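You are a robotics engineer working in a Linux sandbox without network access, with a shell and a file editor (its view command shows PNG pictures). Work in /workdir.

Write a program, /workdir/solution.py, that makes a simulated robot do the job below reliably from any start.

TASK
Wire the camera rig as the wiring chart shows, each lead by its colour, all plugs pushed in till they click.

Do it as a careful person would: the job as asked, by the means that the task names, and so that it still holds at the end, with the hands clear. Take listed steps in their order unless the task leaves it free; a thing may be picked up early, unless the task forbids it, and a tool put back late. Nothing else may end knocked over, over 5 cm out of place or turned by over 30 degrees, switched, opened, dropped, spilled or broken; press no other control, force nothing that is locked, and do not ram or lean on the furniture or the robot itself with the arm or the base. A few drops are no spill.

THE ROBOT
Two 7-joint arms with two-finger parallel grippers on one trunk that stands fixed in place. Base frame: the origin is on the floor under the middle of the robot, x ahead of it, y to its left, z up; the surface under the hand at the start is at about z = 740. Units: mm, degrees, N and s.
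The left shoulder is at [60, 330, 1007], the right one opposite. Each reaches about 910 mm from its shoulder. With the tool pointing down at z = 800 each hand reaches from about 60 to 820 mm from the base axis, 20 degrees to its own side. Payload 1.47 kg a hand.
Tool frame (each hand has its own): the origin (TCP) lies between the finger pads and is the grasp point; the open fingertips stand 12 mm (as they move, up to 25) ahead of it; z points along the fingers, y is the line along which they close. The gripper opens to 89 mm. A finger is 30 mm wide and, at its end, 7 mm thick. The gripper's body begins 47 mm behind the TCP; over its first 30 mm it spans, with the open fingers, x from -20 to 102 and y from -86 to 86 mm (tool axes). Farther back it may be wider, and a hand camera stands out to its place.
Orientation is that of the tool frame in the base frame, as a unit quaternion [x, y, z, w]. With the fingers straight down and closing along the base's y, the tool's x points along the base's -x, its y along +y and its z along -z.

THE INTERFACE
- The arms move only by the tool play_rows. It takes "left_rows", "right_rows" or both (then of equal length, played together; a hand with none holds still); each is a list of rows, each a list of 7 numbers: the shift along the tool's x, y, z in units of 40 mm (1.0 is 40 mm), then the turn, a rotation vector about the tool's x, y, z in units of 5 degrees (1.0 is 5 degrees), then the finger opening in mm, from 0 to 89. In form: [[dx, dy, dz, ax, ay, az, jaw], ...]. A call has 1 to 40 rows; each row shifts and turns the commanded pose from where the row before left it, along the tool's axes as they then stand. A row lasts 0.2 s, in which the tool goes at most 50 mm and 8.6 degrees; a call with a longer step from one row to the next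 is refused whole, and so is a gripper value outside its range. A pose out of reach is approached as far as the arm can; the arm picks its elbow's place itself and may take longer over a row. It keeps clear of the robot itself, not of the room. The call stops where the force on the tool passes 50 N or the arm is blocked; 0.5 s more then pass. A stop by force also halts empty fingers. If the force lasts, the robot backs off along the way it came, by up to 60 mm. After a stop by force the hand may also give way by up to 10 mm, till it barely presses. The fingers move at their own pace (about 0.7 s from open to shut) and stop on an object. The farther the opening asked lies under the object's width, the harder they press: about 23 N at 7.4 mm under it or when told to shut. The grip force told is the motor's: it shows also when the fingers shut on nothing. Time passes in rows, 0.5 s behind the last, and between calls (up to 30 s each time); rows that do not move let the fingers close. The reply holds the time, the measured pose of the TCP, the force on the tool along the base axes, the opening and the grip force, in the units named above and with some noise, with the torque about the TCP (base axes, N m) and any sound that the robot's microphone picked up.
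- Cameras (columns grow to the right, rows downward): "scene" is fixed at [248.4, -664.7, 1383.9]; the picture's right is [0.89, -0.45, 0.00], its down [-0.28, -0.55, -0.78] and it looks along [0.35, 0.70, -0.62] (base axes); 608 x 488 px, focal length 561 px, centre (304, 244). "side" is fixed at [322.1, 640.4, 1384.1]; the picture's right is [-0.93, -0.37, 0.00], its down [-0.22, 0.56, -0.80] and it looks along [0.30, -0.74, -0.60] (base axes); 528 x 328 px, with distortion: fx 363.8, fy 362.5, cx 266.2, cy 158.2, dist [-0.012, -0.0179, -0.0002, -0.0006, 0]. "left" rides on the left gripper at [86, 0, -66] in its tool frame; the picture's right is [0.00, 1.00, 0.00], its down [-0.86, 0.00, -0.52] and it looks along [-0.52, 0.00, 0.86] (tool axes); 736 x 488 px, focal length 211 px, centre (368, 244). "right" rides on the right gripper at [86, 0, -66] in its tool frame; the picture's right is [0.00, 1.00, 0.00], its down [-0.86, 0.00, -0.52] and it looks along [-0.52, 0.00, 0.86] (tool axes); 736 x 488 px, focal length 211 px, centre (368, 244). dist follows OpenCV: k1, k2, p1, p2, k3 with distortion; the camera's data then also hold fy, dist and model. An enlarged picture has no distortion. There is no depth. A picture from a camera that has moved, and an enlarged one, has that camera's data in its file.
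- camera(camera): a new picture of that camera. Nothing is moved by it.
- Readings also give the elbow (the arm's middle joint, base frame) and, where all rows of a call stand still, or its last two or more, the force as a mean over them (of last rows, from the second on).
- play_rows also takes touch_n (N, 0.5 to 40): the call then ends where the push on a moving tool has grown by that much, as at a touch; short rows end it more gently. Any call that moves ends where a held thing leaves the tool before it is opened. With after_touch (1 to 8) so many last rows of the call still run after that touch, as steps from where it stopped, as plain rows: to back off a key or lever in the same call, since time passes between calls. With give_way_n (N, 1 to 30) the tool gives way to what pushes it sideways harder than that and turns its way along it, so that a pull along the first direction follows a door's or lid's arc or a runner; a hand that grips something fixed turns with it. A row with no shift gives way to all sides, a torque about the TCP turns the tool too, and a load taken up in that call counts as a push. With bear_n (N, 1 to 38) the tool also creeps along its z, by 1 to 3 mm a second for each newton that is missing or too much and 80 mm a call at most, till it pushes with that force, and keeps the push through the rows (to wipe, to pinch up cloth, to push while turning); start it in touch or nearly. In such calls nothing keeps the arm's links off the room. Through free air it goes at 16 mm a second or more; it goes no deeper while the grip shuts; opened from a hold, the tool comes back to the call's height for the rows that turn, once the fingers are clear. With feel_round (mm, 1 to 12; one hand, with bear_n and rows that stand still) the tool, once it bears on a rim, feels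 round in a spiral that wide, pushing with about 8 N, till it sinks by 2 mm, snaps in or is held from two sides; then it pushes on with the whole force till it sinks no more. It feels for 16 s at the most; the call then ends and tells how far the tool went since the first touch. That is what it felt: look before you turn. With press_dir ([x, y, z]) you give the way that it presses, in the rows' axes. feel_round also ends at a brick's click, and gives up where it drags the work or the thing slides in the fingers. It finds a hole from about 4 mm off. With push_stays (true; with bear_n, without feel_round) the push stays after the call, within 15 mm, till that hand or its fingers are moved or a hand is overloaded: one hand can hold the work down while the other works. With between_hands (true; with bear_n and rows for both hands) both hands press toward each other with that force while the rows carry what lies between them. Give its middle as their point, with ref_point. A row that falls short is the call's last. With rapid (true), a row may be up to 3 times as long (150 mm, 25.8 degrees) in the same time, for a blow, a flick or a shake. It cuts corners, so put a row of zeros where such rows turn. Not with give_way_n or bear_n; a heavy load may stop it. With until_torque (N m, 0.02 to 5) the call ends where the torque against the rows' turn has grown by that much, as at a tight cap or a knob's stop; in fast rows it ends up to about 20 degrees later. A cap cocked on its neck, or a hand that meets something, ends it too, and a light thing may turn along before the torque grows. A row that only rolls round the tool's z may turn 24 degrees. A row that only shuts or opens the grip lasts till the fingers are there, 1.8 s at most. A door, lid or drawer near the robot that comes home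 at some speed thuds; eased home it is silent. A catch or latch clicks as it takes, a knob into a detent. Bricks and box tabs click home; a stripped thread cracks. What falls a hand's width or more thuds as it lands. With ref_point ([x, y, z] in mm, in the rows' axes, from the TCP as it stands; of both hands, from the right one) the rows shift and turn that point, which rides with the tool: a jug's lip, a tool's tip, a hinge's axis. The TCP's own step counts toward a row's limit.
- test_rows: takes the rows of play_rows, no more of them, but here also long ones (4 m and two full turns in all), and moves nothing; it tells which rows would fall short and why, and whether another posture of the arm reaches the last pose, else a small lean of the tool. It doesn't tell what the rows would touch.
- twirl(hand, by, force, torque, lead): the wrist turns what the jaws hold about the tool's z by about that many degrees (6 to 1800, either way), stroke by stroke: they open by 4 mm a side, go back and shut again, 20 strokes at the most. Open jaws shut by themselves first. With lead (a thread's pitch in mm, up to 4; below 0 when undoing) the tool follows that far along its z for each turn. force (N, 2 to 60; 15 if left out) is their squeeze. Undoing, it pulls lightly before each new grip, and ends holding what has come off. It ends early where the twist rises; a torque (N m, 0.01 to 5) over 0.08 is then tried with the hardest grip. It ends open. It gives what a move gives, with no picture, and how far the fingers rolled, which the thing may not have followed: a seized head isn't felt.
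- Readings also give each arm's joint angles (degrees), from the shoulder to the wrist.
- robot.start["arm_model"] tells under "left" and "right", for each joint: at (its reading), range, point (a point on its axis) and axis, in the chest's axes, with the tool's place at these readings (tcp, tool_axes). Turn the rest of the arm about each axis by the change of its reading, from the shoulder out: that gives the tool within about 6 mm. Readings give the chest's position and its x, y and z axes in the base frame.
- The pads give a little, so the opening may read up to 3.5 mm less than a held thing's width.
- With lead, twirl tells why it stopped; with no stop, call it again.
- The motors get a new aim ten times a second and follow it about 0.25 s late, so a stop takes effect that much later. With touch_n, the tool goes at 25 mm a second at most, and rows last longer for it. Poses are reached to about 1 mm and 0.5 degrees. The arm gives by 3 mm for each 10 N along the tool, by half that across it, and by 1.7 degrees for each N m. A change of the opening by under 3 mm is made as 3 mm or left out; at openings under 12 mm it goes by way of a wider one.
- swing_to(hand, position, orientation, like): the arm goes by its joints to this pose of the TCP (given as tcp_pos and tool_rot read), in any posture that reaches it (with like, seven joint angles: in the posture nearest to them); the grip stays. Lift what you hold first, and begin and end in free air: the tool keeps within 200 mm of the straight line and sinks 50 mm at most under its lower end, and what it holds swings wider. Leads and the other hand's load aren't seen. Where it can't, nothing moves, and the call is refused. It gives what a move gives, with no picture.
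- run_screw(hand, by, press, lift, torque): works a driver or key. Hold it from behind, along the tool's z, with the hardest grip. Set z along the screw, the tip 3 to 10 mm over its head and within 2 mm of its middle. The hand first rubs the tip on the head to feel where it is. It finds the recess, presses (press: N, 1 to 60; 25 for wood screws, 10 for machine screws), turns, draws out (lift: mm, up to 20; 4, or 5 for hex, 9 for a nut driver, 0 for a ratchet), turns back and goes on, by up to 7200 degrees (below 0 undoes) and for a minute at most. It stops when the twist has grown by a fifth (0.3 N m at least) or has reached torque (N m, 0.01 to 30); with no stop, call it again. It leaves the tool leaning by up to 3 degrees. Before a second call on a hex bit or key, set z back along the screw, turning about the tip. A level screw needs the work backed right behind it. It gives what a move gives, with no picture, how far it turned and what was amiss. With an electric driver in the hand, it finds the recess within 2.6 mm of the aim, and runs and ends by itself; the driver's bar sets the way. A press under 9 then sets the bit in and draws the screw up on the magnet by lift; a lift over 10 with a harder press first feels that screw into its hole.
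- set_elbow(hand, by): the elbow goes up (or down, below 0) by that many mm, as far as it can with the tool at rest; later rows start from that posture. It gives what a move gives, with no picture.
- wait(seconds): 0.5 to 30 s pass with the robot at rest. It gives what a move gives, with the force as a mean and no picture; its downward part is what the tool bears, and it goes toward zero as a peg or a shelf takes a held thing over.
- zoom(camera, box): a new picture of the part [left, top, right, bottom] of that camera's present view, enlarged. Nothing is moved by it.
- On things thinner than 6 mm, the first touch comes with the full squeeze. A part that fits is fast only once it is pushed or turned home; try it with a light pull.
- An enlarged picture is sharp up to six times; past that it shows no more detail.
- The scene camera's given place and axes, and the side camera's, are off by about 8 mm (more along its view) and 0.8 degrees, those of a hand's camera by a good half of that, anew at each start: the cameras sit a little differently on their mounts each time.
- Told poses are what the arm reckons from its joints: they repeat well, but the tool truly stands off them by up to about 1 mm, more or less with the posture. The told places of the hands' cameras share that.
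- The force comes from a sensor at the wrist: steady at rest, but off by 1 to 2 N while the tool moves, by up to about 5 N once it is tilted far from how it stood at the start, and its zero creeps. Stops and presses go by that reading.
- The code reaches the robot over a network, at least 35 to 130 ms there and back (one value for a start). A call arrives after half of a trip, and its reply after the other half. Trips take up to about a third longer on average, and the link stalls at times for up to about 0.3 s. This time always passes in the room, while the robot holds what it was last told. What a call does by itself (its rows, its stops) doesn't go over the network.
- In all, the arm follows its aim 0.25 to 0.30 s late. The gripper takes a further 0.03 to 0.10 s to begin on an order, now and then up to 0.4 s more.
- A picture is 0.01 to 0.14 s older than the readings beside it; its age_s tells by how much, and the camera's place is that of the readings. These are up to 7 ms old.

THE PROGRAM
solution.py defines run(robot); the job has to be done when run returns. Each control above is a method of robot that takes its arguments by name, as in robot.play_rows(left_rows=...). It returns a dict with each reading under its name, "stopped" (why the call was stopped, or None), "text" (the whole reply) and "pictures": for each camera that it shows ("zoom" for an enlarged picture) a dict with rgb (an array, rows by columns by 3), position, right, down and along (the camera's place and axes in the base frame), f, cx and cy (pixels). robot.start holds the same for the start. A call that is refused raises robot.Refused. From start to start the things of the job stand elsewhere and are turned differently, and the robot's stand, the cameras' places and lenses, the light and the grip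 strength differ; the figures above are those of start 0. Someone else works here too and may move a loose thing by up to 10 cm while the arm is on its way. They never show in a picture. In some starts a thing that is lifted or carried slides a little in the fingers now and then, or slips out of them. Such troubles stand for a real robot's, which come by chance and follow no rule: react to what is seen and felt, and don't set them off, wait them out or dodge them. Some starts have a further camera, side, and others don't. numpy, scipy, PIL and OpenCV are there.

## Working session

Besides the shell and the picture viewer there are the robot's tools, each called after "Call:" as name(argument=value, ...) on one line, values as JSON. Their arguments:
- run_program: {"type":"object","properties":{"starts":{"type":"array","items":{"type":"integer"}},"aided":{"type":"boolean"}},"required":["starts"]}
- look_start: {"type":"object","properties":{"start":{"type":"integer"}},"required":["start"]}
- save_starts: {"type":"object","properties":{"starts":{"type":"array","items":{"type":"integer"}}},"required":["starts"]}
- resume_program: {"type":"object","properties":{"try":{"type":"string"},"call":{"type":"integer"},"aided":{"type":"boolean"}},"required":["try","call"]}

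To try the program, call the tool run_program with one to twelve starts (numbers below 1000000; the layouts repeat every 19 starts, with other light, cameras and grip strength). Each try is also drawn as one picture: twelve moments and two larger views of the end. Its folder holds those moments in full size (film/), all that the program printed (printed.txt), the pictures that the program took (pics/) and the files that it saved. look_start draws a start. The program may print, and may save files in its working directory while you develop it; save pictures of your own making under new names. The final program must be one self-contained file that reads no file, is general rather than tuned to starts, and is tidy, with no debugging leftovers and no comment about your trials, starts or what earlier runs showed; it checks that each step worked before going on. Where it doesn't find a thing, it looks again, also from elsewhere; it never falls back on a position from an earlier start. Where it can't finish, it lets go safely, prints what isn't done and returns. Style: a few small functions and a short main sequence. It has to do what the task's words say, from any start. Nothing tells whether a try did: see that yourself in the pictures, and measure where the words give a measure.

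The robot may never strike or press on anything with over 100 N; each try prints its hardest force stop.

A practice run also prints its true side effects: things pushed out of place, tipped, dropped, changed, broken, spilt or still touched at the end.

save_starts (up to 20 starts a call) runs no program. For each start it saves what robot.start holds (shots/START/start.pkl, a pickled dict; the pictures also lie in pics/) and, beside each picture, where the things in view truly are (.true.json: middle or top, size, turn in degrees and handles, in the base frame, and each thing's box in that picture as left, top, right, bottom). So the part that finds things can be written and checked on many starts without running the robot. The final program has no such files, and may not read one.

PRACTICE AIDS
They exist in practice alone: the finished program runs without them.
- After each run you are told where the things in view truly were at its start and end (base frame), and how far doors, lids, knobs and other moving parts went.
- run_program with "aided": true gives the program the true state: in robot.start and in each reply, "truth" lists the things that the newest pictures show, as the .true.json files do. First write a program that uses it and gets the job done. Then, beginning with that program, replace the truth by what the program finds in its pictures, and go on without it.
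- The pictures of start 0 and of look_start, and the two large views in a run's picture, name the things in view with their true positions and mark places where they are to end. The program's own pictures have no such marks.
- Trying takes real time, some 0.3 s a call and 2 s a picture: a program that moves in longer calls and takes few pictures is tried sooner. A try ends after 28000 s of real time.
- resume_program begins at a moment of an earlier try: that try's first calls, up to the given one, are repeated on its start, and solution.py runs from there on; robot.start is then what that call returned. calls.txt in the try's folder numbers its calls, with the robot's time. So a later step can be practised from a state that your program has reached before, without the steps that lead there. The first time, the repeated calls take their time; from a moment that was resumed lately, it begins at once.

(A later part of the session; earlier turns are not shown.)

```bash
cd /workdir; cut -c1-170 runs/006_start0/printed.txt | sed -n '5,72p' | grep -v dict_keys | cut -c1-140; python3 - <<'EOF'
import pickle,numpy as np,cv2
from scipy.spatial.transform import Rotation as Rot
import sys; sys.path.insert(0,'dev')
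out=[]
for tag,ax in [('front',1),('side',0)]:
    d=pickle.load(open(f'runs/006_start0/{tag}.pkl','rb')); p=d['rep']['pictures']['zoom']; L=d['last']
    R=Rot.from_quat(L['right_tool_rot']).as_matrix(); o=np.array(L['right_tcp_pos'])
    s=3
    U,V=np.meshgrid(np.arange(-130*s,130*s)/s,np.arange(-220*s,50*s)/s)
    X=o+U[...,None]*R[:,ax]+V[...,None]*R[:,2]
    q=(X-p['position'])@np.array([p['right'],p['down'],p['along']]).T; uv=(q[...,:2]/q[...,2:]*p['f']+[p['cx'],p['cy']]).astype(np.float32)
    im=cv2.remap(p['rgb'],uv[...,0],uv[...,1],1)[:,:,::-1].copy(); im=(255*(im/255.)**0.7).astype(np.uint8)
    for k in range(-220,50,20): cv2.line(im,(0,(k+220)*s),(780,(k+220)*s),(0,200,200)); cv2.putText(im,str(k),(0,(k+220)*s),0,0.4,(0,0,255))
    for k in range(-120,130,20): cv2.line(im,((k+130)*s,0),((k+130)*s,810),(0,200,200)); cv2.putText(im,str(k),((k+130)*s,805),0,0.4,(0,0,255))
    out.append(im)
cv2.imwrite('v/m.png',np.hstack(out))
EOF
```

```text
 right [ 620.9 -185.9  880. ] [77.  0.  0.] err [ 0.2 -1.1  0.7] [-0.2  0.   0.2] F [0.1, 0.0, -0.1] w 21.6 0.1 t 19.1 []
 right [ 620.9 -185.9  780. ] [77.  0.  0.] err [ 0.5 -0.2 -0.3] [0.  0.  0.2] F [0.2, -0.1, 0.0] w 21.6 0.0 t 21.1 []
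touch right [ 620.9 -185.9  755. ] [77.  0.  0.] err [ 0.3 -0.2 10.4] [0.  0.  0.2] F [-0.2, -0.5, 0.8] w 21.6 0.1 t 22.6 ["stopped in row 1
 right [ 621.2 -186.1  766.4] [76.8  0.   0. ] err [0.  0.1 0. ] [0. 0. 0.] F [0.2, 0.3, 0.1] w 21.6 0.0 t 23.4 []
shut right [ 621.2 -186.1  766.4] [76.8  0.   0. ] err [0.  0.1 0. ] [0. 0. 0.] F [0.4, 0.3, 0.2] w 14.4 23.1 t 24.6 []
lift right [ 621.2 -186.1  826.4] [76.8  0.   0. ] err [-1.  -0.4 -0.4] [0. 0. 0.] F [0.1, -0.2, -0.5] w 14.4 23.2 t 25.6 []
carry right [632.5 -37.7 810.4] [0. 0. 0.] err [-0.9 -0.1 -1. ] [ 0.1  0.1 -0.1] F [-0.1, -0.4, -0.5] w 14.8 22.5 t 29.4 []
pre right [656.5 -37.7 810.4] [0. 0. 0.] err [-0.4  0.7  0.7] [ 0.2  0.2 -0.2] F [-0.2, 0.0, 0.1] w 14.8 22.5 t 30.3 []
fix right [658.5 -38.4 809.7] [0. 0. 0.] err [-0.4 -0.2 -0.5] [ 0.2  0.2 -0.2] F [-0.1, -0.2, 0.0] w 14.8 23.4 t 31.1 []
   off [-4.4 -0.9 -1.2]
fix right [660.5 -37.5 810.9] [0. 0. 0.] err [-0.1  0.  -0.1] [ 0.2  0.2 -0.2] F [-0.1, 0.1, -0.2] w 14.8 23.3 t 31.9 []
   off [-2.1  0.2  0.4]
fix right [662.5 -37.7 810.5] [0. 0. 0.] err [-0.9 -0.3  0.4] [ 0.2  0.2 -0.2] F [-0.1, -0.3, -0.2] w 14.4 22.9 t 32.6 []
   off [-0.9 -0.3  0.5]
0 [662.8 -37.6 810.8] [0.0, -0.4, 0.0] [0.04, 0.01, 0.01] [1.0, 0.002, 0.002, -0.002] None None
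1 [663.9 -38.2 810.7] [0.2, -0.3, -0.4] [0.02, 0.0, 0.01] [1.0, 0.002, 0.002, -0.002] None None
2 [665.3 -37.8 810.6] [0.2, -0.3, -0.2] [0.03, 0.02, 0.01] [1.0, 0.002, 0.002, -0.002] None None
3 [666.3 -38.1 810.5] [0.0, -0.1, 0.0] [0.0, -0.02, 0.01] [1.0, 0.002, 0.002, -0.002] None None
4 [667.4 -37.8 810.4] [0.5, -0.1, 0.0] [-0.01, 0.08, 0.01] [1.0, 0.002, 0.002, -0.002] None None
5 [667.4 -37.8 810.5] [0.3, -0.1, 0.0] [-0.02, 0.06, 0.02] [1.0, 0.002, 0.002, -0.002] None None
6 [669.3 -37.7 810.6] [0.4, 0.0, -0.4] [-0.01, 0.05, 0.0] [1.0, 0.002, 0.002, -0.002] None None
7 [670.3 -37.9 810.4] [0.1, -0.4, -0.3] [0.04, 0.0, 0.0] [1.0, 0.002, 0.002, -0.002] None None
8 [671.  -38.6 810.4] [0.1, -0.1, -0.2] [0.02, 0.0, 0.0] [1.0, 0.002, 0.002, -0.002] None None
9 [671.5 -38.2 809.9] [-0.8, 0.0, -1.8] [0.04, 0.1, 0.0] [1.0, 0.002, 0.0, -0.002] None None
10 [672.3 -38.  809.8] [-1.7, -0.8, -2.6] [0.0, 0.17, -0.02] [1.0, 0.001, 0.0, -0.002] None None
11 [672.8 -37.7 809.8] [-2.6, -1.0, -2.1] [-0.04, 0.19, -0.02] [1.0, 0.001, -0.001, -0.001] None None
12 [673.5 -37.6 810. ] [-4.7, -1.2, -1.2] [-0.05, 0.14, -0.03] [1.0, 0.001, -0.001, -0.001] None None
13 [673.8 -37.6 810. ] [-5.7, -1.9, -0.8] [-0.04, 0.15, -0.03] [1.0, 0.001, -0.002, -0.001] None None
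14 [675.8 -37.5 809.8] [-3.1, -0.6, -2.1] [-0.02, 0.11, -0.01] [1.0, 0.002, 0.0, -0.002] None None
15 [676.3 -37.5 809.9] [-5.2, -1.8, -1.7] [-0.01, 0.18, -0.04] [1.0, 0.001, -0.002, -0.001] None None
16 [676.6 -37.4 809.9] [-6.2, -1.9, -1.2] [-0.06, 0.16, -0.05] [1.0, 0.001, -0.002, -0.001] None None
17 [676.9 -37.5 809.9] [-7.3, -1.9, -0.8] [-0.03, 0.18, -0.04] [1.0, 0.002, -0.003, -0.001] None None
18 [677.6 -37.3 810.3] [-10.2, -3.5, 0.0] [-0.01, 0.21, -0.08] [1.0, 0.001, -0.003, 0.0] None None
19 [678.  -37.2 810.3] [-12.0, -4.2, 1.9] [-0.04, 0.22, -0.09] [1.0, 0.001, -0.003, 0.0] None None
20 [678.3 -37.4 810.3] [-13.5, -3.8, 1.3] [-0.09, 0.23, -0.09] [1.0, 0.001, -0.005, 0.0] None None
21 [678.5 -37.3 810.2] [-14.6, -4.5, 2.7] [-0.08, 0.25, -0.1] [1.0, 0.001, -0.004, 0.0] None None
22 [682.9 -37.3 810. ] [-8.9, -2.8, 0.5] [-0.08, 0.21, -0.07] [1.0, 0.001, -0.002, -0.001] snap None
23 [683.  -37.4 810. ] [-8.8, -2.3, -0.3] [-0.04, 0.2, -0.06] [1.0, 0.002, -0.003, -0.001] None None
24 [683.2 -37.3 810.1] [-11.5, -3.4, 0.8] [-0.08, 0.23, -0.09] [1.0, 0.002, -0.004, 0.0] None None
25 [683.3 -37.3 810.1] [-14.7, -4.1, 3.0] [-0.09, 0.25, -0.11] [1.0, 0.002, -0.004, 0.0] None None
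relax right [684.5 -37.7 810.5] [0. 0. 0.] err [-1.4  0.3 -0.6] [ 0.2 -0.1 -0.2] F [-2.4, 0.0, -2.6] w 14.4 22.9 t 64.5 []
pull right [683.5 -37.7 810.5] [0. 0. 0.] err [-0.4  0.3 -0.6] [ 0.2  0.  -0.2] F [0.0, 0.4, -3.0] w 14.4 22.8 t 65.3 []
pull right [682.5 -37.7 810.5] [0. 0. 0.] err [ 0.6  0.3 -0.6] [ 0.2  0.  -0.2] F [0.6, 0.6, -3.0] w 14.4 23.4 t 66.1 []
open right [682.5 -37.7 810.5] [0. 0. 0.] err [-0.2  0.   0.5] [ 0.2  0.1 -0.2] F [0.1, -0.1, 0.0] w 21.6 0.0 t 67.0 []
up right [682.5 -37.7 880.5] [0. 0. 0.] err [-0.4 -0.6  0. ] [-0.1  0.1 -0.1] F [-0.1, 0.0, 0.1] w 21.6 0.0 t 68.2 []
 right [ 300. -450. 1050.] [0. 0. 0.] err [-0.6 -1.6 -0.2] [ 0.1  0.2 -0.2] F [0.3, -0.1, -0.2] w 21.6 0.0 t 72.2 []
 left [534.6   5.4 880. ] [-61.   0.   0.] err [ 0.9 -0.7  1.2] [ 0.1 -0.2  0. ] F [-0.1, 0.2, 0.2] w 21.6 0.0 t 76.0 []
 left [534.6   5.4 780. ] [-61.   0.   0.] err [ 1.5 -0.8  2.2] [ 0.3 -0.  -0.1] F [0.2, -0.2, 0.4] w 21.6 0.0 t 77.2 []
touch left [534.6   5.4 755. ] [-61.   0.   0.] err [ 1.  -0.9 10.5] [ 0.1 -0.1 -0.1] F [0.0, 0.1, 1.1] w 21.6 0.1 t 78.7 ["stopped in row 1
 left [535.6   4.5 766.5] [-60.9   0.1   0.1] err [-0.1 -0.1  0. ] [ 0.2  0.  -0. ] F [-0.2, -0.4, 0.4] w 21.6 0.2 t 79.5 []
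shut left [535.6   4.5 766.5] [-60.9   0.1   0.1] err [-0.1 -0.1  0. ] [ 0.2  0.  -0. ] F [-0.1, -0.2, 0.3] w 12.8 22.6 t 80.5 []
lift left [535.6   4.5 826.5] [-60.9   0.1   0.1] err [-0.4  0.   0.2] [ 0.2  0.  -0. ] F [0.0, 0.1, 0.3] w 12.8 23.1 t 81.7 []
carry left [632.6 293.5 809.7] [0. 0. 0.] err [ 0.3  0.3 -1.3] [-0.3  0.1  0. ] F [-0.2, -0.2, -0.5] w 12.8 22.7 t 85.6 []
pre left [656.6 293.5 809.7] [0. 0. 0.] err [-0.1  0.5 -0.9] [-0.3  0.1  0. ] F [-0.3, -0.3, -0.2] w 12.8 22.3 t 86.5 []
fix left [658.6 293.  810.6] [0. 0. 0.] err [ 0.  -0.1 -1. ] [-0.3  0.1  0. ] F [0.1, 0.1, 0.0] w 12.8 22.1 t 87.3 []
   off [-4.  -0.6 -0.1]
fix left [660.6 293.6 810.7] [0. 0. 0.] err [ 0.8  0.5 -1.2] [-0.3  0.1  0. ] F [-0.2, -0.4, -0.1] w 12.8 23.2 t 88.1 []
   off [-1.2  0.6 -0.2]
fix left [662.6 293.  810.9] [0. 0. 0.] err [ 0.   0.2 -1.7] [-0.3  0.1  0. ] F [-0.3, -0.2, -0.3] w 12.8 22.8 t 88.9 []
   off [ 0.  -0.3 -0.5]
0 [663.3 292.8 809.2] [-0.2, 0.0, 0.0] [-0.02, -0.03, 0.01] [1.0, 0.0, 0.001, 0.003] None None
1 [664.6 293.4 809.3] [0.0, -0.1, -0.4] [0.0, 0.01, 0.0] [1.0, 0.0, 0.001, 0.003] None None
2 [665.8 293.1 810. ] [0.2, -0.2, -0.3] [0.02, 0.03, -0.01] [1.0, 0.0, 0.001, 0.003] None None
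3 [667.  293.2 809.9] [0.0, 0.0, -0.2] [0.0, 0.01, 0.0] [1.0, 0.0, 0.001, 0.003] None None
4 [667.8 292.9 810. ] [0.0, -0.3, 0.1] [0.03, 0.0, 0.0] [1.0, 0.0, 0.001, 0.003] None None
5 [669.1 293.4 809.9] [-0.1, -0.1, 0.0] [0.01, 0.0, 0.0] [1.0, 0.0, 0.001, 0.003] None None
6 [669.9 292.8 809.8] [-0.4, -0.1, 0.1] [0.01, -0.06, 0.0] [1.0, 0.0, 0.001, 0.003] None None
```

View /workdir/v/m.png

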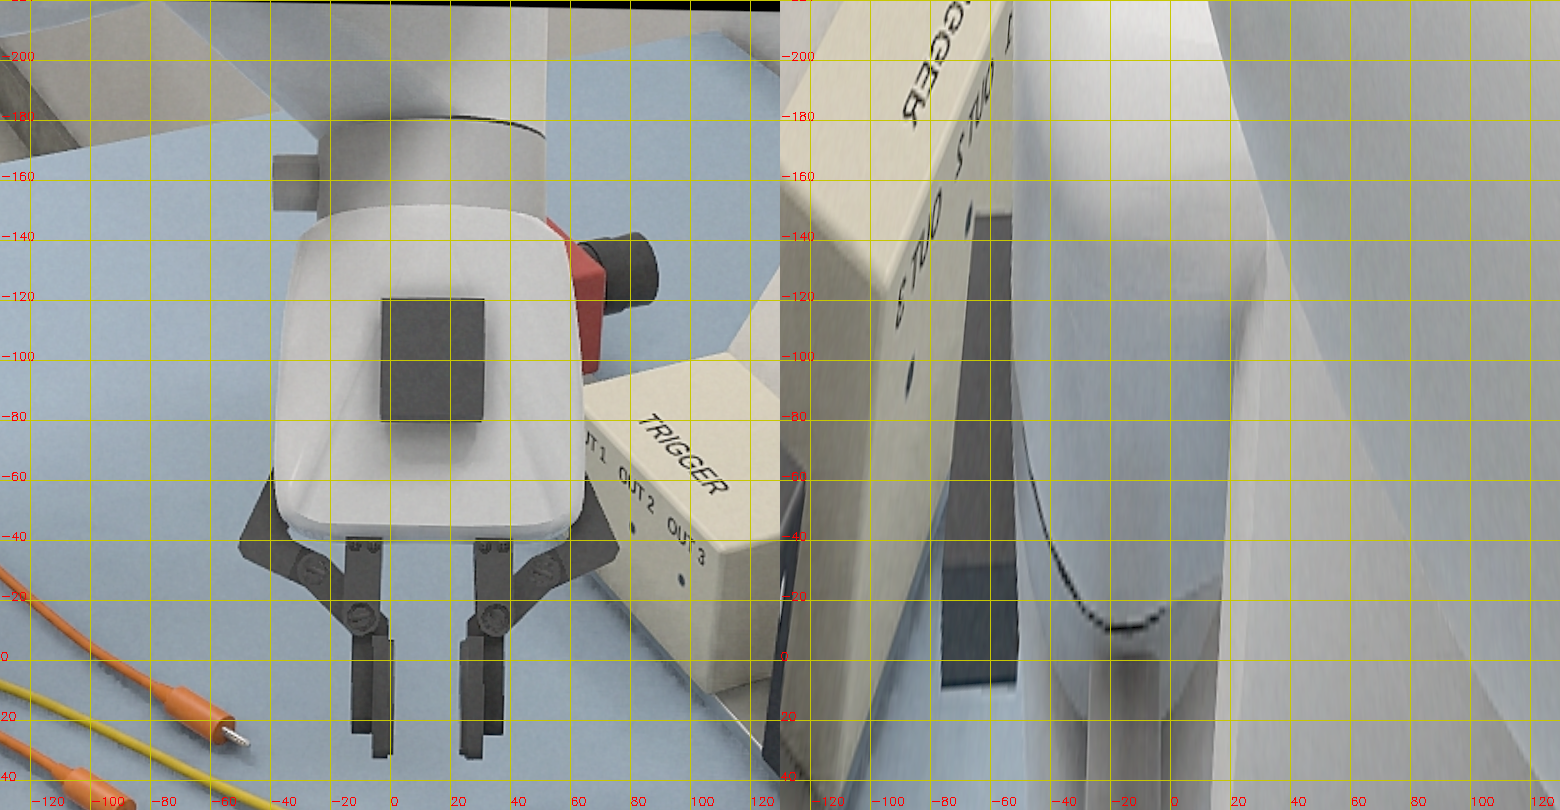

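```bash
cd /workdir; mkdir -p src; cat > src/a_base.py <<'EOF'
"""Wire the camera rig: find the ports and plugs with the hand cameras, push each plug home.

A pose is [x, y, z, heading, pitch, roll] in mm and degrees. Its own axes are x ahead, y left
and z up: ahead is a plug's nose, a port's way in, and the side of a hand that bears the camera.
"""
import itertools

import cv2
import numpy as np
from scipy.optimize import least_squares
from scipy.spatial.transform import Rotation

# The wiring chart. Each lead's left port comes first.
WIRING = {
    "yellow": [("CAMERA A", "SYNC"), ("TRIGGER", "OUT 2")],
    "green": [("CAMERA A", "DATA"), ("SWITCH", "LAN 1")],
    "orange": [("TRIGGER", "OUT 3"), ("CAMERA B", "SYNC")],
    "blue": [("SWITCH", "LAN 3"), ("CAMERA B", "DATA")],
}
SQUARE = {"green", "blue", "DATA", "LAN 1", "LAN 2", "LAN 3", "LAN 4"}

# Each device: the hand that serves it, its place along the rail, its width, its ports' places.
DEVICES = {
    "CAMERA A": ("left", 280, 72, {"SYNC": 18, "DATA": -18}),
    "TRIGGER": ("left", 94, 128, {"OUT 1": 40, "OUT 2": 0, "OUT 3": -40}),
    "SWITCH": ("right", -91, 156, {"LAN 1": 57, "LAN 2": 19, "LAN 3": -19, "LAN 4": -57}),
    "CAMERA B": ("right", -280, 72, {"SYNC": 18, "DATA": -18}),
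}
TABLE = 740.0
PORT_HEIGHT = TABLE + 50
DEVICE_TOP = TABLE + 79
TRAVEL_HEIGHT = TABLE + 125

# Hue (degrees) and least saturation, in log colour ratios against the table top.
HUES = {"yellow": (-75, 0.6), "orange": (-40, 0.55), "green": (-137, 0.4), "blue": (122, 0.3),
        "red": (-5, 0.7), "teal": (-175, 0.5)}

CAMERA_AT = np.array([86.5, 0.0, 66.3])
CAMERA_AXES = np.array([[0, -1, 0], [-0.856, 0, 0.517], [-0.517, 0, -0.856]]).T
FLIP = np.diag([1.0, -1.0, -1.0])


# ---------------------------------------------------------------- geometry and pictures

def axes(pose):
    return Rotation.from_euler("ZYX", pose[3:], degrees=True).as_matrix()


def to_base(pose, points):
    return np.asarray(points, float) @ axes(pose).T + pose[:3]


def to_local(pose, points):
    return (np.asarray(points, float) - pose[:3]) @ axes(pose)


def shifted(pose, x=0.0, y=0.0, z=0.0):
    """The pose, moved along its own axes."""
    return np.r_[to_base(pose, [x, y, z]), pose[3:]]


def wrap(angle):
    return (angle + 180) % 360 - 180


def grid(xs, ys, zs):
    return np.stack(np.meshgrid(xs, ys, zs, indexing="ij"), -1).squeeze()


class View:
    """A hand camera's picture. `mount` is how far the camera sits off its told place."""

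    def __init__(self, picture, mount, white):
        self.picture, self.white = picture, white
        self.rgb = picture["rgb"].astype(np.float32)
        self.f = picture["f"]
        self.centre = np.array([picture["cx"], picture["cy"]]) - 0.5
        self.set_mount(mount)

    def set_mount(self, mount):
        told = np.array([self.picture[k] for k in ("right", "down", "along")]).T
        self.at = self.picture["position"] + told @ mount[:3]
        self.axes = told @ Rotation.from_rotvec(mount[3:], degrees=True).as_matrix()

    def project(self, points):
        seen = (points - self.at) @ self.axes
        return seen[..., :2] / np.maximum(seen[..., 2:], 1e-3) * self.f + self.centre

    def on_level(self, pixel, z):
        ray = self.axes @ np.r_[(pixel - self.centre) / self.f, 1]
        return self.at + ray * (z - self.at[2]) / ray[2]

    def sample(self, image, points):
        """The image's values at a 2-D array of points in the room."""
        return cv2.remap(image, self.project(points).astype(np.float32), None, cv2.INTER_LINEAR)

    def colour(self, name):
        """How surely each pixel has that colour, from 0 to 1."""
        rgb = cv2.GaussianBlur(self.rgb, (0, 0), 0.6)
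        red, green, blue = cv2.split(np.log((rgb + 4) / (self.white + 4)).astype(np.float32))
        hue, least = HUES[name]
        off = np.abs(wrap(np.degrees(np.arctan2(blue - green, red - green)) - hue))
        saturation = np.hypot(red - green, blue - green)
        return np.clip(2.5 * saturation / least - 2, 0, 1) * np.clip((22 - off) / 8, 0, 1)


# ---------------------------------------------------------------- hands

class Hand:
    def __init__(self, robot, name):
        self.robot, self.name = robot, name
        self.side = 1 if name == "left" else -1
        self.shoulder = np.array([60.0, 330.0 * self.side])
        self.mount = np.zeros(6)
        self.white = np.median(robot.start["pictures"][name]["rgb"][100:280, 220:520], (0, 1))
        self.jaw = 89.0
        self.read(robot.start)

    def read(self, reply):
        """Take in a reply. The heading runs on past 180 degrees, as the wrist's last joint does."""
        get = lambda key: reply[f"{self.name}_{key}"]
        turn = Rotation.from_quat(get("tool_rot")) * Rotation.from_matrix(FLIP)
        self.pose = np.r_[get("tcp_pos"), turn.as_euler("ZYX", degrees=True)]
        rough = self.bearing(self.pose) + self.side * get("joint angles")[6]
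        self.pose[3] = rough + wrap(self.pose[3] - rough)
        self.force, self.width = np.array(get("ft_force")), get("gripper_width")
        self.clicked = "snap" in str(reply.get("heard")) or "click" in str(reply.get("heard"))
        self.stopped = bool(reply["stopped"])

    def bearing(self, pose):
        x, y = pose[:2] - self.shoulder
        return np.degrees(np.arctan2(y, x))

    def play(self, rows, **options):
        rows = [[float(v) for v in row] + [float(self.jaw)] for row in rows]
        self.read(self.robot.play_rows(**{self.name + "_rows": rows}, **options))

    def move(self, goal, step=40.0, **options):
        """Go straight to a pose, by `step` mm a row. False if stopped or short of it."""
        start, goal = self.pose, np.asarray(goal, float)
        way = goal - start
        count = int(max(np.linalg.norm(way[:3]) / step, np.abs(way[3:]).sum() / 8)) + 1
        turns = [axes(start + way * i / count) @ FLIP for i in range(count + 1)]
        rows = [np.r_[a.T @ way[:3] / count / 40, Rotation.from_matrix(a.T @ b).as_rotvec(degrees=True) / 5]
                for a, b in zip(turns, turns[1:])]
        for first in range(0, count, 40):
            self.play(rows[first:first + 40], **options)
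            if self.stopped:
                return False
        return np.abs(self.pose - goal).max() < 6

    def settle(self, goal, within=0.6):
        """Work off what the joints' friction leaves of a move."""
        for _ in range(4):
            if np.abs(goal - self.pose).max() <= within:
                return
            self.move(self.pose + 0.75 * (goal - self.pose))

    def travel(self, goal, **options):
        """Go to a pose by way of the free air over the rig and the cables."""
        goal = np.asarray(goal, float)
        over = goal.copy()
        over[2] = max(goal[2], TRAVEL_HEIGHT)
        if self.pose[2] < TRAVEL_HEIGHT - 15:
            self.move(np.r_[self.pose[:2], TRAVEL_HEIGHT, self.pose[3:]], **options)
        arrived = self.move(over, **options)
        return arrived and (over[2] == goal[2] or self.move(goal, **options))

    def park(self):
        place = np.array([330, 450 * self.side, TABLE + 260, -45 * self.side, 0, 0])
        if np.linalg.norm(self.pose[:3] - place[:3]) > 30:
            self.travel(place)

    def camera_pose(self, at, heading, pitch=0.0):
        """The hand's pose that puts its camera at a point."""
        return shifted(np.r_[at, heading, pitch, 0], *-CAMERA_AT)

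    def look(self, at=None, zoom=1.0):
        if at is None:
            picture = self.robot.camera(camera=self.name)["pictures"][self.name]
            return View(picture, self.mount, self.white)
        lens = self.robot.start["pictures"][self.name]
        size = np.array(lens["rgb"].shape[1::-1], float)
        seen = (to_local(self.pose, at) - CAMERA_AT) @ CAMERA_AXES - self.mount[:3]
        half = size / 2 / zoom
        middle = np.clip(seen[:2] / seen[2] * lens["f"] + size / 2, half, size - half)
        box = [float(v) for v in np.r_[middle - half, middle + half]]
        return View(self.robot.zoom(camera=self.name, box=box)["pictures"]["zoom"], self.mount, self.white)

EOF
cat > dev/hooks.py <<'EOF'

# ---- development hooks
import pickle as _pk, time as _tm
np.set_printoptions(precision=1, suppress=True, linewidth=220)
_n = [0]
_look = Hand.look
def _dlook(self, *a, **k):
    v = _look(self, *a, **k); _n[0] += 1; v.tag = _n[0]
    with open(f'v{_n[0]:03d}.pkl', 'wb') as f:
        _pk.dump({'picture': {k: x for k, x in v.picture.items() if k != 'rgb'}, 'png': cv2.imencode('.png', v.picture['rgb'])[1], 'mount': self.mount, 'white': self.white, 'pose': self.pose, 'hand': self.name, 'width': self.width, 'args': (a, k), 'truth': _truth[0]}, f)
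    print(f'  [v{_n[0]:03d}] {self.name} call {_calls[0]}')
    return v
Hand.look = _dlook
_truth = [None]; _calls = [0]
class _Spy:
    def __init__(s, r): s._r = r; s.start = r.start; s.Refused = r.Refused
    def __getattr__(s, k):
        def call(**kw):
            rep = getattr(s._r, k)(**kw); _calls[0] += 1
            if 'truth' in rep and rep.get('pictures'): _truth[0] = rep['truth']
            if k == 'play_rows' and (rep['stopped'] or rep.get('heard')):
                h = 'left' if 'left_rows' in kw else 'right'
                print(f"    call {_calls[0]} t={rep['t']} {h} {rep[h+'_tcp_pos']} F={rep[h+'_ft_force']} heard={rep.get('heard')} stop={str(rep['stopped'])[:95]}")
            return rep
        return call
_move = Hand.move
def _dmove(self, goal, *a, **k):
    ok = _move(self, goal, *a, **k)
    if not ok and not self.stopped: print(f'    call {_calls[0]} SHORT', self.name, np.asarray(goal), self.pose - goal)
    return ok
Hand.move = _dmove
_run = run
def run(robot):
    return _run(_Spy(robot))
EOF
cat > dev/t_collect.py <<'EOF'
def run(robot):
    L, R = Hand(robot, 'left'), Hand(robot, 'right')
    R.park()
    L.move(L.camera_pose([380, 60, 1080], -180, 22)); v = L.look()
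    cen = {}
    for c in ['red', 'teal']:
        n, lab, st, ce = cv2.connectedComponentsWithStats((v.colour(c) > 0.5).astype(np.uint8))
        P = [(st[i, 4], v.on_level(ce[i], 793)) for i in range(1, n) if st[i, 4] > 100]
        print(c, P)
        cen[c] = max([p for p in P if 600 < p[1][0] < 850 and abs(p[1][1]) < 450], key=lambda p: p[0])[1]
    d = cen['red'] - cen['teal']
    rig = shifted(np.r_[(cen['red'] + cen['teal']) / 2, np.degrees(np.arctan2(-d[0], d[1])), 0, 0], -30); rig[2] = 790
    print('rig', rig, np.linalg.norm(d))
    for H in (L, R):
        for name, (h, along, w, ports) in DEVICES.items():
            if h != H.name: continue
            P = to_base(rig, [0, along, 0])
            for turn, pitch in [(12, 38), (65, 25), (15, 0), (40, 15)]:
                pose = np.r_[P, rig[3] - H.side * (180 - turn), pitch, 0]
                H.travel(shifted(pose, *(-CAMERA_AT - 180 * CAMERA_AXES[:, 2]))); H.play([[0] * 6])
                H.look(P, 3)
        H.jaw = 22
        H.travel(H.camera_pose([500, 40 * H.side, 1070], 0, -20)); H.look()
        things = [t for t in robot.start['truth'] if 'plug' in t['name']]
        for col in (['yellow', 'blue'] if H is L else ['green', 'orange']):
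            t = [t for t in things if t['name'].startswith(col)][0]; c = np.array(t['centre']); hd = wrap(t['yaw'] + 90)
            if np.linalg.norm(c[:2] - H.shoulder) > 690: continue
            H.travel(H.camera_pose(c + [0, 0, 175], hd)); H.look(c, 3)
            H.move(np.r_[c[:2], 850, hd, 0, 0]); H.look(c, 3)
        H.park()
EOF
cat src/a_base.py dev/t_collect.py dev/hooks.py > solution.py
```

```text
(no output)
```

Call:
run_program(starts=[3,7,12,15], aided=true)

```text
start 3: the program ran to its end; ended at 118 s after 85 calls; force stops 0; side effects: none; picture: runs/007_start3/film.png
truly, at the start (base frame, mm): yellow lead middle [643.0, 282.0, 743.0]; yellow plug middle [622.0, 129.0, 746.0], turned 167.0 degrees; yellow plug middle [665.0, 119.0, 746.0], turned 167.0 degrees; green lead middle [634.0, -195.0, 743.0]; green plug middle [595.0, -48.0, 746.0], turned 23.0 degrees; green plug middle [637.0, -31.0, 746.0], turned 22.0 degrees; orange lead middle [550.0, 289.0, 743.0]; orange plug middle [512.0, 132.0, 746.0], turned 174.0 degrees; orange plug middle [556.0, 127.0, 746.0], turned 174.0 degrees; blue lead middle [602.0, -116.0, 743.0]; blue plug middle [530.0, 29.0, 746.0], turned 18.0 degrees; blue plug middle [572.0, 43.0, 746.0], turned 21.0 degrees
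truly, at the end (base frame, mm): yellow lead middle [643.0, 282.0, 743.0]; yellow plug middle [622.0, 129.0, 746.0], turned 167.0 degrees; yellow plug middle [665.0, 119.0, 746.0], turned 167.0 degrees; green lead middle [634.0, -195.0, 743.0]; green plug middle [595.0, -48.0, 746.0], turned 23.0 degrees; green plug middle [637.0, -31.0, 746.0], turned 22.0 degrees; orange lead middle [550.0, 289.0, 743.0]; orange plug middle [512.0, 132.0, 746.0], turned 174.0 degrees; orange plug middle [556.0, 127.0, 746.0], turned 174.0 degrees; blue lead middle [602.0, -116.0, 743.0]; blue plug middle [530.0, 29.0, 746.0], turned 18.0 degrees; blue plug middle [572.0, 43.0, 746.0], turned 21.0 degrees
  [v001] left call 3
red [(np.int32(1396), array([725.4, 319.1, 793. ])), (np.int32(202), array([1541.1,  432.3,  793. ]))]
teal [(np.int32(1090), array([ 718.4, -228.9,  793. ]))]
rig [692.   45.5 790.   -0.7   0.    0. ] 548.0695777115864
  [v002] left call 7
  [v003] left call 10
  [v004] left call 13
  [v005] left call 16
  [v006] left call 20
  [v007] left call 23
  [v008] left call 26
  [v009] left call 29
  [v010] left call 31
  [v011] left call 34
  [v012] left call 36
  [v013] left call 40
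  [v014] left call 42
  [v015] right call 48
  [v016] right call 51
  [v017] right call 54
  [v018] right call 57
  [v019] right call 61
  [v020] right call 64
  [v021] right call 67
  [v022] right call 70
  [v023] right call 72
  [v024] right call 75
  [v025] right call 77
  [v026] right call 81
  [v027] right call 83

start 7: the program ran to its end; ended at 111 s after 82 calls; force stops 0; side effects: none; picture: runs/007_start7/film.png
truly, at the start (base frame, mm): yellow lead middle [580.0, 221.0, 743.0]; yellow plug middle [596.0, 59.0, 746.0], turned -166.0 degrees; yellow plug middle [639.0, 70.0, 746.0], turned -166.0 degrees; green lead middle [649.0, -318.0, 743.0]; green plug middle [626.0, -159.0, 746.0], turned 0.0 degrees; green plug middle [670.0, -158.0, 746.0], turned 1.0 degrees; orange lead middle [461.0, 174.0, 743.0]; orange plug middle [453.0, 12.0, 746.0], turned -175.0 degrees; orange plug middle [497.0, 16.0, 746.0], turned -175.0 degrees; blue lead middle [576.0, -226.0, 743.0]; blue plug middle [523.0, -85.0, 746.0], turned 31.0 degrees; blue plug middle [561.0, -62.0, 746.0], turned 31.0 degrees
truly, at the end (base frame, mm): yellow lead middle [580.0, 221.0, 743.0]; yellow plug middle [596.0, 59.0, 746.0], turned -166.0 degrees; yellow plug middle [639.0, 70.0, 746.0], turned -166.0 degrees; green lead middle [649.0, -318.0, 743.0]; green plug middle [626.0, -159.0, 746.0], turned 0.0 degrees; green plug middle [670.0, -158.0, 746.0], turned 1.0 degrees; orange lead middle [461.0, 174.0, 743.0]; orange plug middle [453.0, 12.0, 746.0], turned -175.0 degrees; orange plug middle [497.0, 16.0, 746.0], turned -175.0 degrees; blue lead middle [576.0, -226.0, 743.0]; blue plug middle [523.0, -85.0, 746.0], turned 31.0 degrees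; blue plug middle [561.0, -62.0, 746.0], turned 31.0 degrees
  [v001] left call 3
red [(np.int32(1079), array([731.1, 221.3, 793. ])), (np.int32(320), array([1452.8,  219.3,  793. ]))]
teal [(np.int32(1248), array([ 727.1, -320.7,  793. ]))]
rig [699.1 -49.5 790.   -0.4   0.    0. ] 541.9630260867772
  [v002] left call 7
  [v003] left call 10
  [v004] left call 13
  [v005] left call 16
  [v006] left call 20
  [v007] left call 23
  [v008] left call 26
  [v009] left call 29
  [v010] left call 31
  [v011] left call 34
  [v012] left call 36
  [v013] left call 39
  [v014] left call 41
  [v015] right call 46
  [v016] right call 49
  [v017] right call 52
  [v018] right call 55
  [v019] right call 59
  [v020] right call 62
  [v021] right call 65
  [v022] right call 68
  [v023] right call 70
  [v024] right call 73
  [v025] right call 75
  [v026] right call 79
  [v027] right call 81

start 12: the program ran to its end; ended at 113 s after 84 calls; force stops 0; side effects: none; picture: runs/007_start12/film.png
truly, at the start (base frame, mm): yellow lead middle [677.0, 218.0, 776.0]; yellow plug middle [587.0, 93.0, 746.0], turned 155.0 degrees; yellow plug middle [628.0, 74.0, 746.0], turned 155.0 degrees; green lead middle [621.0, -232.0, 743.0]; green plug middle [592.0, -73.0, 746.0], turned 3.0 degrees; green plug middle [636.0, -71.0, 746.0], turned 3.0 degrees; orange lead middle [519.0, 221.0, 743.0]; orange plug middle [445.0, 77.0, 746.0], turned 160.0 degrees; orange plug middle [486.0, 62.0, 746.0], turned 160.0 degrees; blue lead middle [492.0, -257.0, 743.0]; blue plug middle [479.0, -96.0, 746.0], turned -3.0 degrees; blue plug middle [523.0, -98.0, 746.0], turned -3.0 degrees
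truly, at the end (base frame, mm): yellow lead middle [677.0, 218.0, 776.0]; yellow plug middle [587.0, 93.0, 746.0], turned 155.0 degrees; yellow plug middle [628.0, 74.0, 746.0], turned 155.0 degrees; green lead middle [621.0, -232.0, 743.0]; green plug middle [592.0, -73.0, 746.0], turned 3.0 degrees; green plug middle [636.0, -71.0, 746.0], turned 3.0 degrees; orange lead middle [519.0, 221.0, 743.0]; orange plug middle [445.0, 77.0, 746.0], turned 160.0 degrees; orange plug middle [486.0, 62.0, 746.0], turned 160.0 degrees; blue lead middle [492.0, -257.0, 743.0]; blue plug middle [479.0, -96.0, 746.0], turned -3.0 degrees; blue plug middle [523.0, -98.0, 746.0], turned -3.0 degrees
  [v001] left call 3
red [(np.int32(1142), array([729.3, 277.6, 793. ])), (np.int32(393), array([1568.9,  164.9,  793. ]))]
teal [(np.int32(1298), array([ 734.7, -292.1,  793. ]))]
rig [702.   -7.5 790.    0.5   0.    0. ] 569.7638555399633
  [v002] left call 7
  [v003] left call 10
  [v004] left call 13
  [v005] left call 16
  [v006] left call 20
  [v007] left call 23
  [v008] left call 26
  [v009] left call 29
  [v010] left call 31
  [v011] left call 34
  [v012] left call 36
  [v013] left call 39
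  [v014] left call 41
  [v015] right call 47
  [v016] right call 50
  [v017] right call 53
  [v018] right call 56
  [v019] right call 60
  [v020] right call 63
  [v021] right call 66
  [v022] right call 69
  [v023] right call 71
  [v024] right call 74
  [v025] right call 76
  [v026] right call 80
  [v027] right call 82

start 15: the program ran to its end; ended at 110 s after 83 calls; force stops 0; side effects: none; picture: runs/007_start15/film.png
truly, at the start (base frame, mm): yellow lead middle [589.0, 270.0, 743.0]; yellow plug middle [589.0, 108.0, 746.0], turned -172.0 degrees; yellow plug middle [633.0, 114.0, 746.0], turned -172.0 degrees; green lead middle [659.0, -163.0, 743.0]; green plug middle [629.0, -12.0, 746.0], turned 16.0 degrees; green plug middle [671.0, 1.0, 746.0], turned 16.0 degrees; orange lead middle [471.0, 274.0, 743.0]; orange plug middle [482.0, 113.0, 746.0], turned -168.0 degrees; orange plug middle [525.0, 122.0, 746.0], turned -168.0 degrees; blue lead middle [425.0, -128.0, 743.0]; blue plug middle [472.0, 26.0, 746.0], turned -25.0 degrees; blue plug middle [512.0, 8.0, 746.0], turned -25.0 degrees
truly, at the end (base frame, mm): yellow lead middle [589.0, 270.0, 743.0]; yellow plug middle [589.0, 108.0, 746.0], turned -172.0 degrees; yellow plug middle [633.0, 114.0, 746.0], turned -172.0 degrees; green lead middle [659.0, -163.0, 743.0]; green plug middle [629.0, -12.0, 746.0], turned 16.0 degrees; green plug middle [671.0, 1.0, 746.0], turned 16.0 degrees; orange lead middle [471.0, 274.0, 743.0]; orange plug middle [482.0, 113.0, 746.0], turned -168.0 degrees; orange plug middle [525.0, 122.0, 746.0], turned -168.0 degrees; blue lead middle [425.0, -128.0, 743.0]; blue plug middle [472.0, 26.0, 746.0], turned -25.0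 degrees; blue plug middle [512.0, 8.0, 746.0], turned -25.0 degrees
  [v001] left call 3
red [(np.int32(1360), array([728.1, 321.6, 793. ])), (np.int32(302), array([1485.3,  194.4,  793. ]))]
teal [(np.int32(1173), array([ 731.3, -224.3,  793. ]))]
rig [699.7  48.5 790.    0.3   0.    0. ] 545.9362476368062
  [v002] left call 7
  [v003] left call 10
  [v004] left call 13
  [v005] left call 16
  [v006] left call 20
  [v007] left call 23
  [v008] left call 26
  [v009] left call 29
  [v010] left call 31
  [v011] left call 34
  [v012] left call 36
  [v013] left call 40
  [v014] left call 42
  [v015] right call 47
  [v016] right call 50
  [v017] right call 53
  [v018] right call 56
  [v019] right call 60
  [v020] right call 63
  [v021] right call 66
  [v022] right call 69
  [v023] right call 71
  [v024] right call 74
  [v025] right call 76
  [v026] right call 80
  [v027] right call 82
```

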